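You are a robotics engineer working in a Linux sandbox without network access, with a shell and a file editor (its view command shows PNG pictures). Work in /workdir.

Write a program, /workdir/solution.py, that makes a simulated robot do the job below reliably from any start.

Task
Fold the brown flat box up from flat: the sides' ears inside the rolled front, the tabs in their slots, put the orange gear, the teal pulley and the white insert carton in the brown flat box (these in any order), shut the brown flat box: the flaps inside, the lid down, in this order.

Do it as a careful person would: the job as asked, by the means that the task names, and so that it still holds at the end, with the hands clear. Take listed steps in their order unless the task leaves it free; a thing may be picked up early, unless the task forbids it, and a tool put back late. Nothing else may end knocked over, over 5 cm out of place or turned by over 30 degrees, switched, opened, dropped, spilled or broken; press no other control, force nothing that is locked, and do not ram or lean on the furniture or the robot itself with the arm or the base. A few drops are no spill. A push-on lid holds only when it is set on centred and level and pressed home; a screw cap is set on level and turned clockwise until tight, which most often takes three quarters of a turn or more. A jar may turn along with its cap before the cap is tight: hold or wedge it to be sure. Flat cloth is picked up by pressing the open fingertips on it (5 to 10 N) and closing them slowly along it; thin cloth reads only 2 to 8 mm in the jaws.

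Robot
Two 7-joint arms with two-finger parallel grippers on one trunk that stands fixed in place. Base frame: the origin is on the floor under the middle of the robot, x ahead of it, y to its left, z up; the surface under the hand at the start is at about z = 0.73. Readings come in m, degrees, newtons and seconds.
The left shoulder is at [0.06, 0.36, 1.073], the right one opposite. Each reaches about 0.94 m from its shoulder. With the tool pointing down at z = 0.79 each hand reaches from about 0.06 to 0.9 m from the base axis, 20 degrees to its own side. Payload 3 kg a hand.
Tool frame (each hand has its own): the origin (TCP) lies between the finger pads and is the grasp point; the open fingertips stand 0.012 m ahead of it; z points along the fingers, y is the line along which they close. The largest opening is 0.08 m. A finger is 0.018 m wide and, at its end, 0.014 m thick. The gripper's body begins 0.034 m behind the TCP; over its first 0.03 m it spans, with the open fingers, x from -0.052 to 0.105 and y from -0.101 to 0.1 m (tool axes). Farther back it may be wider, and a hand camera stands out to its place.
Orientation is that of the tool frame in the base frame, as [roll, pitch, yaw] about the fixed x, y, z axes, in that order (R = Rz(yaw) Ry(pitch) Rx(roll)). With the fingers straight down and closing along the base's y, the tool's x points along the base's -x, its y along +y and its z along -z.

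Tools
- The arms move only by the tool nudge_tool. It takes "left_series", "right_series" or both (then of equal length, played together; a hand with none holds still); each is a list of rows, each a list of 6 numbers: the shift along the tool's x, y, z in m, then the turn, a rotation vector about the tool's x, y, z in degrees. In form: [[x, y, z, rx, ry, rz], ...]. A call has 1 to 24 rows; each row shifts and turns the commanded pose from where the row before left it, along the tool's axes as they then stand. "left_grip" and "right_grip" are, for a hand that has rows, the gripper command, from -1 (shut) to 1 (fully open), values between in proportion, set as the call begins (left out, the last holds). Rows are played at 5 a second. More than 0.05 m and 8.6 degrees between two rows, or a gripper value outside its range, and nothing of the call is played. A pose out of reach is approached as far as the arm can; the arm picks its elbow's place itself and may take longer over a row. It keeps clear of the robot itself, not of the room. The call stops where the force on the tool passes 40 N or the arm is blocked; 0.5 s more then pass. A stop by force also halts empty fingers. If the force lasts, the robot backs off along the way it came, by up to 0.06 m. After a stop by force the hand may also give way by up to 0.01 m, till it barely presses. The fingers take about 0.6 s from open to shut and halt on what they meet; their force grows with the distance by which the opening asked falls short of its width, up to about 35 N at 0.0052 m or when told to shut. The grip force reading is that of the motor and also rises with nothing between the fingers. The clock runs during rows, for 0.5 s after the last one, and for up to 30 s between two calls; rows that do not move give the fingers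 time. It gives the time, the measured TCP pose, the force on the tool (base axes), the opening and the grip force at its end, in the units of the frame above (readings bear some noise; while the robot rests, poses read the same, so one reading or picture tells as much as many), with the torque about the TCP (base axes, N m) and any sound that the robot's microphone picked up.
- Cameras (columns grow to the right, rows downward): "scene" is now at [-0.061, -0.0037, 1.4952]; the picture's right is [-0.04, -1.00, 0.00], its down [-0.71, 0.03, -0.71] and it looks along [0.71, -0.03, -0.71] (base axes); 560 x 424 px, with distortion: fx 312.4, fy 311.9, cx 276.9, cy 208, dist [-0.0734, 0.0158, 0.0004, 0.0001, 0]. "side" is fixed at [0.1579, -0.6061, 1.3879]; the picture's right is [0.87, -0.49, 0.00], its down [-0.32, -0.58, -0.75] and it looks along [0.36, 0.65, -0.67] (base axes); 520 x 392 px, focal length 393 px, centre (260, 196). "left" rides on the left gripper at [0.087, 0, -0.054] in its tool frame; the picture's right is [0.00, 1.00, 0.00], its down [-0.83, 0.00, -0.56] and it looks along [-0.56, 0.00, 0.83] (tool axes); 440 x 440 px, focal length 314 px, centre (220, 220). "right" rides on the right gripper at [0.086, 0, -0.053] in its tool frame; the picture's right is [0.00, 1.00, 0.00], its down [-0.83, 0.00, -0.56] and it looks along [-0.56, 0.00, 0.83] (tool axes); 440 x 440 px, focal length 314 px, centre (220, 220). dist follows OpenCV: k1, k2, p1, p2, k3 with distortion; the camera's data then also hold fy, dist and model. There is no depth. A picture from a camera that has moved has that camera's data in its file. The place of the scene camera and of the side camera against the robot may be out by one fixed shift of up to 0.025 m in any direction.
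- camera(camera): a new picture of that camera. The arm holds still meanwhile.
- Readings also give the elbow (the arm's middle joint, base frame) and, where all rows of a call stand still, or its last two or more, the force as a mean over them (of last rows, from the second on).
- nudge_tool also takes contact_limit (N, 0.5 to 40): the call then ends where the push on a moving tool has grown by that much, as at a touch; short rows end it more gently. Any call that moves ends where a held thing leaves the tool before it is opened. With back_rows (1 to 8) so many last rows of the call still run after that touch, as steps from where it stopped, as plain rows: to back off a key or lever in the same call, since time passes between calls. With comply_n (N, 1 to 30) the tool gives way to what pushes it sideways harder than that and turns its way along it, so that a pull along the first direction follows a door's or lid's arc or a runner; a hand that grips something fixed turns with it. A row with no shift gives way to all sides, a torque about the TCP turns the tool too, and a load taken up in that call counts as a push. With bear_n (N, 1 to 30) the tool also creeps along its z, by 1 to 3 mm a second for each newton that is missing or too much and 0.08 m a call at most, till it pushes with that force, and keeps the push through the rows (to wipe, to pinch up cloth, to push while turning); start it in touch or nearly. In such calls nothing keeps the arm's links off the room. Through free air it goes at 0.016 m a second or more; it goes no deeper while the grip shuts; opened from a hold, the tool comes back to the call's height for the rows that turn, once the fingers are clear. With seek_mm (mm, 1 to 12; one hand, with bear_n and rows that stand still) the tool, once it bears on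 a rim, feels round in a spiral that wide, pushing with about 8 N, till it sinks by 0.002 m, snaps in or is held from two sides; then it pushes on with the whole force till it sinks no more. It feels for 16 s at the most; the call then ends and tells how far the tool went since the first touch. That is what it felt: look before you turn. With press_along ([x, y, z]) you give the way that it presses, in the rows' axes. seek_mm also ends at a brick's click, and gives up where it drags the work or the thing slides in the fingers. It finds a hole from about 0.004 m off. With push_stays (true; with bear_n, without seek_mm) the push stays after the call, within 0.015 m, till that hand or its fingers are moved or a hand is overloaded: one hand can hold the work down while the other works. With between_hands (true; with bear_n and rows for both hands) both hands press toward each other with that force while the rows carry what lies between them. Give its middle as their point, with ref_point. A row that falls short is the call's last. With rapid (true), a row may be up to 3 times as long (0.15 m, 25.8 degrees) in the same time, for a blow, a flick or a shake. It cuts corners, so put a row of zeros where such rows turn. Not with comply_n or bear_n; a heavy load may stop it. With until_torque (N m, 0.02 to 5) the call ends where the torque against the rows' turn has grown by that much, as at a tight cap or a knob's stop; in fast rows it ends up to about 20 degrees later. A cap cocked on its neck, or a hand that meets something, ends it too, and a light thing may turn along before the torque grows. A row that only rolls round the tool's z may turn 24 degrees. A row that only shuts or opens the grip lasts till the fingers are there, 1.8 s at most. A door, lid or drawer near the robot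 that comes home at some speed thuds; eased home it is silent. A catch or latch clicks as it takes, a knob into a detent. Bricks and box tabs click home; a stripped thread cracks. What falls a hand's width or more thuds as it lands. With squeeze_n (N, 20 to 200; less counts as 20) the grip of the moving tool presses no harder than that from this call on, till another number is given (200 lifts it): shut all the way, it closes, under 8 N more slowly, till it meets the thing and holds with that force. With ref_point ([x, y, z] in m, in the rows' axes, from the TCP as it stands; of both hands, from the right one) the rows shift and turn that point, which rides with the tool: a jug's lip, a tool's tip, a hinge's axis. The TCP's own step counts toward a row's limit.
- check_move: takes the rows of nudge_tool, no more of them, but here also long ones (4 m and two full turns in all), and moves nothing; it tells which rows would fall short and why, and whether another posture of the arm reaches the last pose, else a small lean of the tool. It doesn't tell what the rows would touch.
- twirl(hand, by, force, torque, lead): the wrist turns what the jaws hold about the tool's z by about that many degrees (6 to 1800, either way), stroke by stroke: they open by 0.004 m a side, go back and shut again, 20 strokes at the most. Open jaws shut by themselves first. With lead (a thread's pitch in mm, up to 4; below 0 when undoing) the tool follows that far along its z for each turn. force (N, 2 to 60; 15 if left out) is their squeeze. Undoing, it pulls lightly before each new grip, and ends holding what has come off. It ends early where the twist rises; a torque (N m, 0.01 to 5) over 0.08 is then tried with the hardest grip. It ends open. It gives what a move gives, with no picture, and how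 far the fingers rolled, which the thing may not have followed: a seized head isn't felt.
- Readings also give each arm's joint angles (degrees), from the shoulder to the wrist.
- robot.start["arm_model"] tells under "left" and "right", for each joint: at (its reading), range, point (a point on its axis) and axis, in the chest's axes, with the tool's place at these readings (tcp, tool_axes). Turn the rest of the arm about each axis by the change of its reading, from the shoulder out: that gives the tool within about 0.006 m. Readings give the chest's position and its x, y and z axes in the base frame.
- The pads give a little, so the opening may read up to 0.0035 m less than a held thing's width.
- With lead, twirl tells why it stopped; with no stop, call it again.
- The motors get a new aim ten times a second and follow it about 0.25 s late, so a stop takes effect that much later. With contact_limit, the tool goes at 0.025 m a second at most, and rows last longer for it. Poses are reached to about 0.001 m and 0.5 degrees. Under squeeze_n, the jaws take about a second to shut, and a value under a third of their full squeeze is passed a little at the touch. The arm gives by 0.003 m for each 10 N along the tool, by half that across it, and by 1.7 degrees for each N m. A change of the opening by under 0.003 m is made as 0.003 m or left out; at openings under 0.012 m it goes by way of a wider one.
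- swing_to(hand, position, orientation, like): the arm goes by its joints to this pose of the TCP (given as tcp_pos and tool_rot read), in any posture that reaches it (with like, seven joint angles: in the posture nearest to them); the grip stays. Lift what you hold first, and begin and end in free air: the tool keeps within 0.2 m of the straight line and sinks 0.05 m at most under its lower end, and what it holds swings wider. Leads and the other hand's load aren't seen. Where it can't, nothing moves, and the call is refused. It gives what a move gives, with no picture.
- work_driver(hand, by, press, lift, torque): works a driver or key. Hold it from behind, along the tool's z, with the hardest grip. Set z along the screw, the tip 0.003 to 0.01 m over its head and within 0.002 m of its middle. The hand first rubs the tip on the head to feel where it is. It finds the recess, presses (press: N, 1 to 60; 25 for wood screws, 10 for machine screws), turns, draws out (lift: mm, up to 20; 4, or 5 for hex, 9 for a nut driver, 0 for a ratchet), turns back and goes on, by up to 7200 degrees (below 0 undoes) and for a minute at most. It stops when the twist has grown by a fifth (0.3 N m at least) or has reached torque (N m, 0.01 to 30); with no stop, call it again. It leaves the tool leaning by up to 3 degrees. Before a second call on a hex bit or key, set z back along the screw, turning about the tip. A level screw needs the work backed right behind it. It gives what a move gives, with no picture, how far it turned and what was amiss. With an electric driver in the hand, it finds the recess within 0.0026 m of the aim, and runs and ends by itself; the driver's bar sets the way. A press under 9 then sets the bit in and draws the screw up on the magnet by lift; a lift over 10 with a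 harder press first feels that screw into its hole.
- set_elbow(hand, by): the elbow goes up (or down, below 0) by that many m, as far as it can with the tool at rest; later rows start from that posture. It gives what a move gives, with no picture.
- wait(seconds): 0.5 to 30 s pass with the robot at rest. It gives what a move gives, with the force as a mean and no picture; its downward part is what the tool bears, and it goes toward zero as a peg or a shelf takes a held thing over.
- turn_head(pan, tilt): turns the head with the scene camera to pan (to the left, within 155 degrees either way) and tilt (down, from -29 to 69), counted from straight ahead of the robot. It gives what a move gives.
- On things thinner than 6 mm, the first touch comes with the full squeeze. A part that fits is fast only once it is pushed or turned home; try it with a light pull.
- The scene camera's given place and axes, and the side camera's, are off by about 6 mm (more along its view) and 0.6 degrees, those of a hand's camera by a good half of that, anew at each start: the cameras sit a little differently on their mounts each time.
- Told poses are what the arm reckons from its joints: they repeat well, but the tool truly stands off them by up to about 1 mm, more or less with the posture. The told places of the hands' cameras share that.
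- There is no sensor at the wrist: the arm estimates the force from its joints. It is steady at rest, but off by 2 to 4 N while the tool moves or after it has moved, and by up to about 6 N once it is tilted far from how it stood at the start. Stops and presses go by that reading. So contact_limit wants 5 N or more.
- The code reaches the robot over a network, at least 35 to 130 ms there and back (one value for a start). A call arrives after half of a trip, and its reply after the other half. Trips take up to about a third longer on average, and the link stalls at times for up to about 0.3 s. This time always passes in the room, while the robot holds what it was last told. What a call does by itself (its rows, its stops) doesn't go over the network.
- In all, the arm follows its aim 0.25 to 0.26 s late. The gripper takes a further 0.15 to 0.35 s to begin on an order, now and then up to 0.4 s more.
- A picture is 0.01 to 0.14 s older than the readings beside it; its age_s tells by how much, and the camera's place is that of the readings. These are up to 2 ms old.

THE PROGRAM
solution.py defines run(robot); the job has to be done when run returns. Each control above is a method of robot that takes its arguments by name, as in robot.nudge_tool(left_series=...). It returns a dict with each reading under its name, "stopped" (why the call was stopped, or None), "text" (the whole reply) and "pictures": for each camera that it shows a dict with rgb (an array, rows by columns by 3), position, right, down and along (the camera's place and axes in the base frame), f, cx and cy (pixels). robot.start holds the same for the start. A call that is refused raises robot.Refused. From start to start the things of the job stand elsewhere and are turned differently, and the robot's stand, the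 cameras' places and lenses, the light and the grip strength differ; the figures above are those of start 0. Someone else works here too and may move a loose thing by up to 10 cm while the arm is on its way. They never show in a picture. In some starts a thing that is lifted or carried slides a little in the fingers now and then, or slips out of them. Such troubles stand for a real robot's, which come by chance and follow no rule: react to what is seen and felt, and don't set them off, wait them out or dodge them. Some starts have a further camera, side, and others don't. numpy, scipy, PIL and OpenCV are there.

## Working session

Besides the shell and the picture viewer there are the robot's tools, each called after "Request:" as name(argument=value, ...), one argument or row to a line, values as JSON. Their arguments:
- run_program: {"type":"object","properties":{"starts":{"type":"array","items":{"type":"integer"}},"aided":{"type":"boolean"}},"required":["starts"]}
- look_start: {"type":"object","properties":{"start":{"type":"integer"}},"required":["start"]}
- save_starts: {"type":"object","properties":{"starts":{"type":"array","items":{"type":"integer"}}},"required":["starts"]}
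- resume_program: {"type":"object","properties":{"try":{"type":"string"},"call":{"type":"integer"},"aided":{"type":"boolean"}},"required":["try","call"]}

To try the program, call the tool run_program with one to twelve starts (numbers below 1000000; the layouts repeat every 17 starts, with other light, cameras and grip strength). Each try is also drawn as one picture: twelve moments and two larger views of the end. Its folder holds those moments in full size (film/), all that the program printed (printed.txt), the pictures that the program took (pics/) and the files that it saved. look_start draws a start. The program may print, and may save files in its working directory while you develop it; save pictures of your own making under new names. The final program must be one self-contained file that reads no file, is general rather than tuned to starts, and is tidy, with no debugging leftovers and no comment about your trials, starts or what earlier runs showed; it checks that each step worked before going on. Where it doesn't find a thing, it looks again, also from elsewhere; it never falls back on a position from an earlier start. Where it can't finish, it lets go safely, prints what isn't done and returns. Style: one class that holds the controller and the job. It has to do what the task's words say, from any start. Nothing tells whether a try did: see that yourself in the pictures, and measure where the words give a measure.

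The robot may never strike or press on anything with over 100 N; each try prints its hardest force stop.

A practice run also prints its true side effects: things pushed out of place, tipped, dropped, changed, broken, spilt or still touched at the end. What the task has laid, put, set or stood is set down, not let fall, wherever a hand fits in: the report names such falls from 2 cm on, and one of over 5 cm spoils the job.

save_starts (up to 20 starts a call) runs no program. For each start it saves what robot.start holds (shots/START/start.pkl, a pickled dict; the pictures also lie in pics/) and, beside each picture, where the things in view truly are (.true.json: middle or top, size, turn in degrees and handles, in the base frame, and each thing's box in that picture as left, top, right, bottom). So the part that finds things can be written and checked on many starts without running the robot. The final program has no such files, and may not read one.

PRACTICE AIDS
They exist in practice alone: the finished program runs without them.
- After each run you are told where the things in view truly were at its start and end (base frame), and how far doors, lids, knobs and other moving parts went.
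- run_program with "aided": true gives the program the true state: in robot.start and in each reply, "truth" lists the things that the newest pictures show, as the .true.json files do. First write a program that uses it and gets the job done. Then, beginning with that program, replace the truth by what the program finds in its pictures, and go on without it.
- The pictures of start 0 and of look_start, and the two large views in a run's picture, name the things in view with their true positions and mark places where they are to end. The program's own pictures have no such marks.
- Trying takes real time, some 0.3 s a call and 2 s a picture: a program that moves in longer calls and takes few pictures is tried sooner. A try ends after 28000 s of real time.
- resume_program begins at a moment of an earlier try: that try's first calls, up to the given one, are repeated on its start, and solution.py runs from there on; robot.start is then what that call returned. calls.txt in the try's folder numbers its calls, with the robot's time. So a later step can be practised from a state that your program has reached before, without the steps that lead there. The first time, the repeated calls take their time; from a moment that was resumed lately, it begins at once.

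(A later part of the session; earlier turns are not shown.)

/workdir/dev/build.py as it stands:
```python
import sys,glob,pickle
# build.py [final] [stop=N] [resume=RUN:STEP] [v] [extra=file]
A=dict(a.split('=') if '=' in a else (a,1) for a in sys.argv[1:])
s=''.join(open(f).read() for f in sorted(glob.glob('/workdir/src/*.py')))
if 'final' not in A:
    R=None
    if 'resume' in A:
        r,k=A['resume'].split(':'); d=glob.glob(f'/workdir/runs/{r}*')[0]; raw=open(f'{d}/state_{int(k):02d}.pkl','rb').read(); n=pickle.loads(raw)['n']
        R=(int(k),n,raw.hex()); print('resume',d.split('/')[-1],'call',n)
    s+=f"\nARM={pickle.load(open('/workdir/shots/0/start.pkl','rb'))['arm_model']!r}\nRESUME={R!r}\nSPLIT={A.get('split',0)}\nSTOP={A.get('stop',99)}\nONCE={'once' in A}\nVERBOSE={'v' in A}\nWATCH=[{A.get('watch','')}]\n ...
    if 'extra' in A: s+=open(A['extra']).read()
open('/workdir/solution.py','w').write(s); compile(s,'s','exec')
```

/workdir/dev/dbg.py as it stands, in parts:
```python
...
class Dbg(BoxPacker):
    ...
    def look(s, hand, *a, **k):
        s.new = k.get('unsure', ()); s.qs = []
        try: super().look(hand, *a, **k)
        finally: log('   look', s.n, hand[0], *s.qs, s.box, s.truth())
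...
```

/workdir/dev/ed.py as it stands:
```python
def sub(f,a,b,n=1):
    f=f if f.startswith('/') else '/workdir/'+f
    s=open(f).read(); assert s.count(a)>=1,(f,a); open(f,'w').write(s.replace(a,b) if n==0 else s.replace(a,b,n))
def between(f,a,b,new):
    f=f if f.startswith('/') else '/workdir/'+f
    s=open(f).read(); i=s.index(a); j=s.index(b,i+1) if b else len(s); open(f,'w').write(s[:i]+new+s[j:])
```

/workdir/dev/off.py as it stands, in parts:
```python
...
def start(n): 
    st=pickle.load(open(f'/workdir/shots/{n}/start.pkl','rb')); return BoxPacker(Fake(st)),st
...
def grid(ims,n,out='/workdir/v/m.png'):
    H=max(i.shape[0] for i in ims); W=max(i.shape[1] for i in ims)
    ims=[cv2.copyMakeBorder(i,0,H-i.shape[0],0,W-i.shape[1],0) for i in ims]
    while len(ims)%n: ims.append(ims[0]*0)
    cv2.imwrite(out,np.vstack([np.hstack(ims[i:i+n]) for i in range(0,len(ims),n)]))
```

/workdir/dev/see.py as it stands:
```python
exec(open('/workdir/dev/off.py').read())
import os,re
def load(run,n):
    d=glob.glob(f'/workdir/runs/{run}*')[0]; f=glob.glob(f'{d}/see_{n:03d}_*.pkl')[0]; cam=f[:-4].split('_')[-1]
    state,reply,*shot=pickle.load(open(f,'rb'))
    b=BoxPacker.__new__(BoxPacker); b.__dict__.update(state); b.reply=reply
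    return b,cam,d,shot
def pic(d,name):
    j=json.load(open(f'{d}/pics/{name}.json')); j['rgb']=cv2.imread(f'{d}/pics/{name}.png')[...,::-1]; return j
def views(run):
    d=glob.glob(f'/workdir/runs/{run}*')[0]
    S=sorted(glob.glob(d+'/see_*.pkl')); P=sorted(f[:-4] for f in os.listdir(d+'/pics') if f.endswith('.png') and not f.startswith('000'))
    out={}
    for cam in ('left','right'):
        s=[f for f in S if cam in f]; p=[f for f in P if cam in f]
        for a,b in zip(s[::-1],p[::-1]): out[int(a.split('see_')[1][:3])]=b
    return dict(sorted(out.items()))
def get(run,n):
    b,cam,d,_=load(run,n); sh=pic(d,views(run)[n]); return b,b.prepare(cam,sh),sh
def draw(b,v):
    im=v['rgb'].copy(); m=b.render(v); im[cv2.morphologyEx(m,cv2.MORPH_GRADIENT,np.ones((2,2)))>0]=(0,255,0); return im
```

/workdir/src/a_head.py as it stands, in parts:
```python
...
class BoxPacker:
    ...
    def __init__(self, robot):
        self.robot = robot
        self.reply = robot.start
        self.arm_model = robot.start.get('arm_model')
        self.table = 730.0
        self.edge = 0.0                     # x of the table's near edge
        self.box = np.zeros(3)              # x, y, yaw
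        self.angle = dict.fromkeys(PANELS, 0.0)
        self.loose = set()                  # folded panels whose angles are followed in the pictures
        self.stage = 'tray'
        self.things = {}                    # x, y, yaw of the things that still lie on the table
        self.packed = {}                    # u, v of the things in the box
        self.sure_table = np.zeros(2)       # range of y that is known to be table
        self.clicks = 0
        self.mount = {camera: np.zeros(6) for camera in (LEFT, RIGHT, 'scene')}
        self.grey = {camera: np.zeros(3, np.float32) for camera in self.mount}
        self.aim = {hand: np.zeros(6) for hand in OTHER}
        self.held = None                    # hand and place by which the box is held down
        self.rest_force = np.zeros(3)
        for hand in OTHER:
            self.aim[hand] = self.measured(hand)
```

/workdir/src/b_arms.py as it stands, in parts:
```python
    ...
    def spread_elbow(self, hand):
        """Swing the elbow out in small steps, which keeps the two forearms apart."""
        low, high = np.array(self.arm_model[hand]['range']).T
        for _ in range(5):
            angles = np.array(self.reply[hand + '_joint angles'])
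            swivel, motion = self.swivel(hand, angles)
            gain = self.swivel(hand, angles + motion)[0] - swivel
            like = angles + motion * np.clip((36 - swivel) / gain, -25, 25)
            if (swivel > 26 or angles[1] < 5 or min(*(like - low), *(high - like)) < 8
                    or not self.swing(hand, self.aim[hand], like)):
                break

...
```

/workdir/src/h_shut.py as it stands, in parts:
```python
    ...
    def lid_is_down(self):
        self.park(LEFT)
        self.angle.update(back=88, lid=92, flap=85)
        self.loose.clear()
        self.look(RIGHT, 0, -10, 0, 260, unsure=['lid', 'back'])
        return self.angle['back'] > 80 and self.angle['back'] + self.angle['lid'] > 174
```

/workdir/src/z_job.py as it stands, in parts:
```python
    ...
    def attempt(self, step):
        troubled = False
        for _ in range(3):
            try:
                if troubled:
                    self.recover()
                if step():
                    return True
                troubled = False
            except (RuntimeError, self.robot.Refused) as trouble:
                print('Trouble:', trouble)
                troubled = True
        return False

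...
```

```bash
cd /workdir; tail -5 runs/065_start0/log.txt; cat dev/off.py; nproc
```

```text
   look 391 r 0.88 [577.2 -68.   -1.8] err [ 0.2 -0.   0.2] RI 84/80 iw 96/100
23 the flaps inside and the lid down call 403 t 750
   look 423 r 0.83 [578.1 -65.9  -1.5] err [-0.9 -3.9  0.5] LI 68/94 RI 84/80 nbe 86/90 BA 117/88
   shut 93.7
END 426 t 821 err [-0.9 -3.9  0.5] LI 68/94 nw 91/92 ns 90/90 RI 84/80 nbe 86/90 BA 117/88 nfe 90/90 FL 85/86 iw 96/100 FR 90/90 fbe 86/90
import sys,pickle,time,json,glob; sys.path.insert(0,'/workdir/dev')
import numpy as np, cv2
np.set_printoptions(precision=1,suppress=True,linewidth=200)
src=''.join(open(f).read() for f in sorted(glob.glob('/workdir/src/*.py')))
exec(src)
class Fake:
    def __init__(s,st): s.start=st
def start(n): 
    st=pickle.load(open(f'/workdir/shots/{n}/start.pkl','rb')); return BoxPacker(Fake(st)),st
def truth(n):
    T={}
    for f in glob.glob(f'/workdir/shots/{n}/pics/*.true.json'):
        for x in json.load(open(f))['things']: T[x['name']]=x
    return T
def tbox(T):
    b=T['brown flat box']; return np.r_[np.array(b['centre'][:2])*1000,b['yaw']%360-180]
def show(b,v,z=1):
    im=cv2.resize(np.ascontiguousarray(v['rgb'][:,:,::-1]),None,fx=z,fy=z); im[cv2.resize(v['clear'],None,fx=z,fy=z)==0]//=2
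    a,bb,sh,n,e,f=b.find_edges(v,3); C=np.concatenate([s[1] for s in b.shapes()]); p=b.project(v,C[a]+sh[:,None]*(C[bb]-C[a]))
    for q,ee,ff in zip(p,e,f): cv2.circle(im,tuple(np.round((q+.5)*z-.5).astype(int).tolist()),1,(0,255,0) if ff and np.linalg.norm(q-ee)<1.6 else (0,0,255),-1)
    return im
def grid(ims,n,out='/workdir/v/m.png'):
    H=max(i.shape[0] for i in ims); W=max(i.shape[1] for i in ims)
    ims=[cv2.copyMakeBorder(i,0,H-i.shape[0],0,W-i.shape[1],0) for i in ims]
    while len(ims)%n: ims.append(ims[0]*0)
    cv2.imwrite(out,np.vstack([np.hstack(ims[i:i+n]) for i in range(0,len(ims),n)]))
2
```

```bash
cd /workdir && for d in runs/065* runs/060*; do echo $d; grep -A6 "^23 " $d/log.txt | cut -c1-220; done; ls runs/065_start0 | head -30
```

```text
runs/065_start0
23 the flaps inside and the lid down call 403 t 750
   look 423 r 0.83 [578.1 -65.9  -1.5] err [-0.9 -3.9  0.5] LI 68/94 RI 84/80 nbe 86/90 BA 117/88
   shut 93.7
END 426 t 821 err [-0.9 -3.9  0.5] LI 68/94 nw 91/92 ns 90/90 RI 84/80 nbe 86/90 BA 117/88 nfe 90/90 FL 85/86 iw 96/100 FR 90/90 fbe 86/90
runs/065_start1
23 the flaps inside and the lid down call 422 t 771
   look 442 r 0.8 0.78 [569.3 -78.5   1.3] err [ 1.3 -5.5  0.3] LI 70/93 RI 84/80 BA 113/88
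   shut 93.0
END 445 t 846 err [ 1.3 -5.5  0.3] LI 70/93 nw 92/93 ns 90/90 RI 84/80 nbe 86/89 BA 113/88 nfe 90/90 FL 85/87 iw 96/99 FR 90/90 fw 93/92
runs/065_start10
23 the flaps inside and the lid down call 468 t 857
   look 491 r 0.63 0.61 [664.6  20.7   0.6] err [-0.4 -6.3  0.6] LI 70/94 BA 113/88 fbe 86/90
   shut 93.7
END 494 t 939 err [-0.4 -6.3  0.6] LI 70/94 nw 91/93 ns 90/90 RI 84/80 nbe 86/89 BA 113/88 nfe 90/90 FL 85/86 iw 96/99 FR 90/90 fbe 86/90
runs/065_start2
runs/065_start4
23 the flaps inside and the lid down call 416 t 765
   look 436 r 0.83 [572.  -77.8  -0.6] err [ 0.  -2.8 -0.6] LI 66/93 RI 84/80 BA 120/88
   shut 93.0
END 439 t 836 err [ 0.  -2.8 -0.6] LI 66/93 nw 93/92 ns 90/90 RI 84/80 nbe 86/89 BA 120/88 nfe 90/90 FL 85/87 iw 96/99 FR 90/90 fw 93/92
runs/065_start8
23 the flaps inside and the lid down call 404 t 744
   look 424 r 0.84 [ 543.2 -108.8   -5.5] err [-0.8 -4.8  0.5] LI 70/93 RI 84/80 nbe 86/90 BA 113/88
   shut 93.3
END 427 t 817 err [-0.8 -4.8  0.5] LI 70/93 nw 93/93 ns 90/89 RI 84/80 nbe 86/90 BA 113/88 nfe 90/90 FL 85/86 iw 96/99 FR 90/90 fw 93/92
runs/060_start0
runs/060_start10
runs/060_start12
23 the flaps inside and the lid down call 413 t 751
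   look 433 r 0.75 [605.4 -49.9   0. ] err [-1.6  2.1  0. ] LI 79/94 RI 84/80 BA 99/88 fbe 86/90
   shut 94.0
END 436 t 820 err [-1.6  2.1  0. ] LI 79/94 nw 94/92 ns 90/90 RI 84/80 nbe 86/90 BA 99/88 nfe 90/90 iw 96/99 FL 85/86 FR 90/90 fbe 86/90
runs/060_start14
23 the flaps inside and the lid down call 412 t 753
   look 432 r 1.00 [ 528.1 -120.4   -0.1] err [ 0.1  1.6 -0.1] LI 91/94 RI 84/80 BA 86/88 fbe 86/90
   shut 94.0
END 435 t 822 err [ 0.1  1.6 -0.1] LI 91/94 nw 92/92 ns 90/90 RI 84/80 nbe 86/90 BA 86/88 nfe 90/90 iw 96/100 FL 85/86 FR 90/90 fbe 86/90
runs/060_start15
23 the flaps inside and the lid down call 443 t 796
   look 463 r 0.99 [664.5  25.9  -0.4] err [-0.5  1.9 -0.4] LI 92/94 BA 87/88
   shut 93.6
END 466 t 865 err [-0.5  1.9 -0.4] LI 92/94 nw 93/92 ns 90/90 RI 84/81 nbe 86/90 BA 87/88 nfe 90/90 FL 85/86 iw 96/98 FR 90/90 fw 94/92
runs/060_start8
calls.txt
film
film.png
joints.txt
log.txt
pics
printed.txt
see_007_scene.pkl
see_008_scene.pkl
see_014_right.pkl
see_016_right.pkl
see_018_right.pkl
see_023_left.pkl
see_025_left.pkl
see_027_left.pkl
see_030_left.pkl
see_037_left.pkl
see_053_left.pkl
see_067_left.pkl
see_076_right.pkl
see_092_right.pkl
see_102_right.pkl
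see_110_right.pkl
see_118_right.pkl
see_145_left.pkl
see_178_left.pkl
see_195_left.pkl
see_202_left.pkl
see_211_left.pkl
see_236_left.pkl
```

```bash
cd /workdir && cat > dev/lid1.py <<'E'
exec(open('/workdir/dev/see.py').read())
ims=[]
for run,n in (('065_start0',423),('065_start1',442),('065_start10',491),('065_start4',436),('065_start8',424),('060_start12',433),('060_start14',432),('060_start15',463)):
    for unsure in (['lid','back'],['lid']):
        b,v,sh=get(run,n)
        b.peer_at_box=lambda *a,**k:v
        q=[]; f=b.fit
        def fit(*a,f=f,q=q):
            r=f(*a); q.append(round(r[0],2)); return r
        b.fit=fit
        try: b.look('right',0,0,0,unsure=unsure)
        except RuntimeError as e: print(e)
        print(run,unsure,q,b.box,'%.0f %.0f'%(b.angle['back'],b.angle['lid']))
    ims.append(draw(b,v)[:330,:,::-1])
grid(ims,4)
E
python3 dev/lid1.py
```

```text
065_start0 ['lid', 'back'] [np.float64(0.82)] [578.6 -65.8  -1.5] 117 68
065_start0 ['lid'] [np.float64(0.92)] [579.  -61.8  -1.7] 88 91
065_start1 ['lid', 'back'] [np.float64(0.83)] [569.8 -78.5   1.4] 113 70
065_start1 ['lid'] [np.float64(0.95)] [569.6 -74.    1.3] 88 90
065_start10 ['lid', 'back'] [np.float64(0.82)] [665.   20.7   0.5] 117 68
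065_start10 ['lid'] [np.float64(0.91)] [665.   24.9   0.6] 88 90
065_start4 ['lid', 'back'] [np.float64(0.81)] [572.4 -77.8  -0.9] 122 65
065_start4 ['lid'] [np.float64(0.96)] [572.5 -73.8  -0.8] 88 91
065_start8 ['lid', 'back'] [np.float64(0.84)] [ 543.1 -108.7   -5.6] 118 68
065_start8 ['lid'] [np.float64(0.94)] [ 543.7 -104.5   -5.6] 88 90
060_start12 ['lid', 'back'] [np.float64(0.85)] [605.7 -55.2   0.1] 118 67
060_start12 ['lid'] [np.float64(0.92)] [606.  -50.6   0.2] 88 91
060_start14 ['lid', 'back'] [np.float64(0.86)] [ 528.3 -125.4    0. ] 105 73
060_start14 ['lid'] [np.float64(0.92)] [ 528.2 -121.1    0.1] 88 91
060_start15 ['lid', 'back'] [np.float64(0.84)] [664.6  21.3  -0.4] 113 71
060_start15 ['lid'] [np.float64(0.95)] [664.9  25.3  -0.4] 88 91
```

View /workdir/v/m.png

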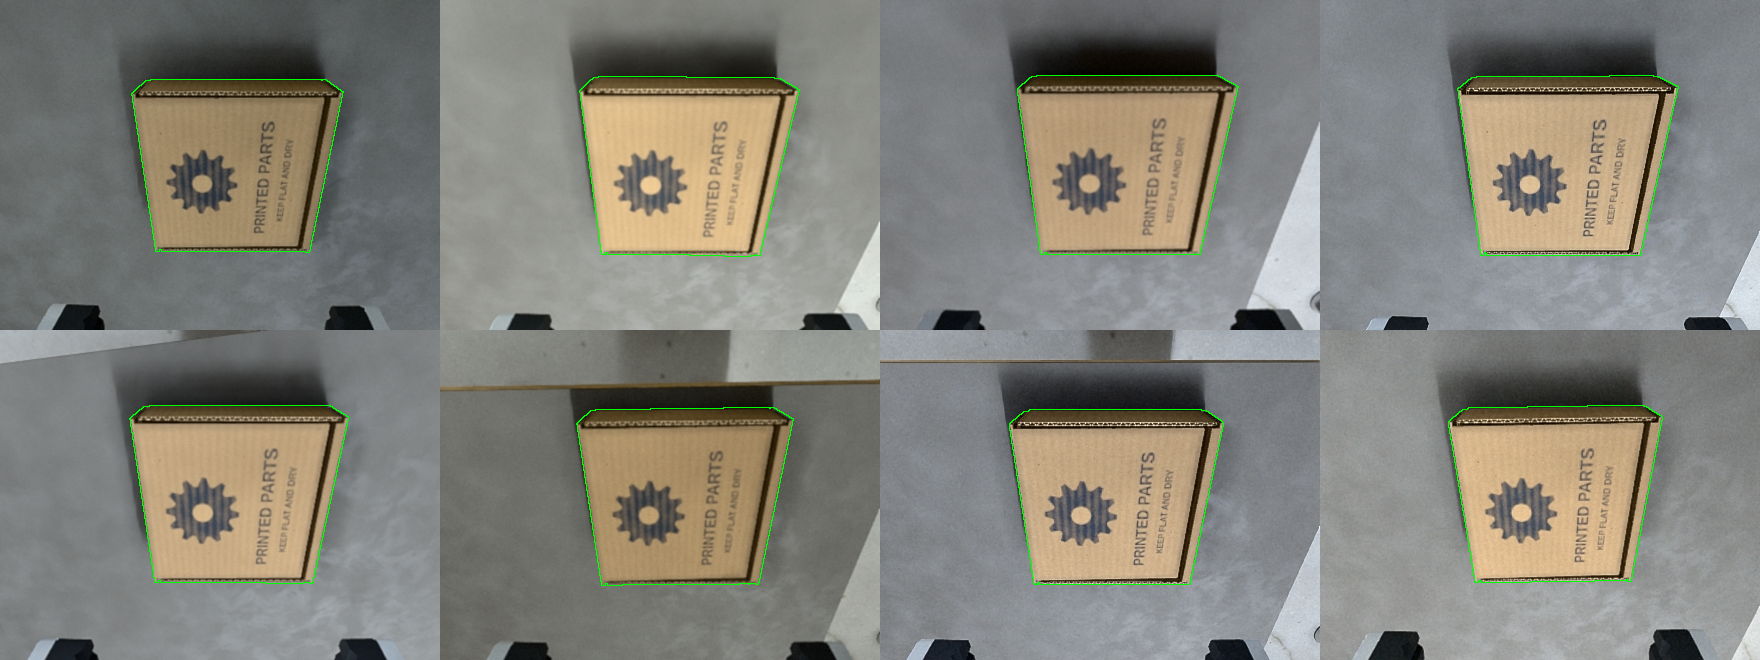

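```bash
cd /workdir && python3 - <<'E'
exec(open('/workdir/dev/ed.py').read())
sub('src/h_shut.py',"""unsure=['lid', 'back'])
        return self.angle['back'] > 80 and self.angle['back'] + self.angle['lid'] > 174""","""unsure=['lid'])
        return self.angle['lid'] > 87""")
sub('src/z_job.py',"for _ in range(3):","for _ in range(5):")
sub('src/a_head.py',"robot.start.get('arm_model')","robot.start.get('arm_model')")
E
cp -r src bak/src_070; python3 dev/build.py
```

```text
(no output)
```

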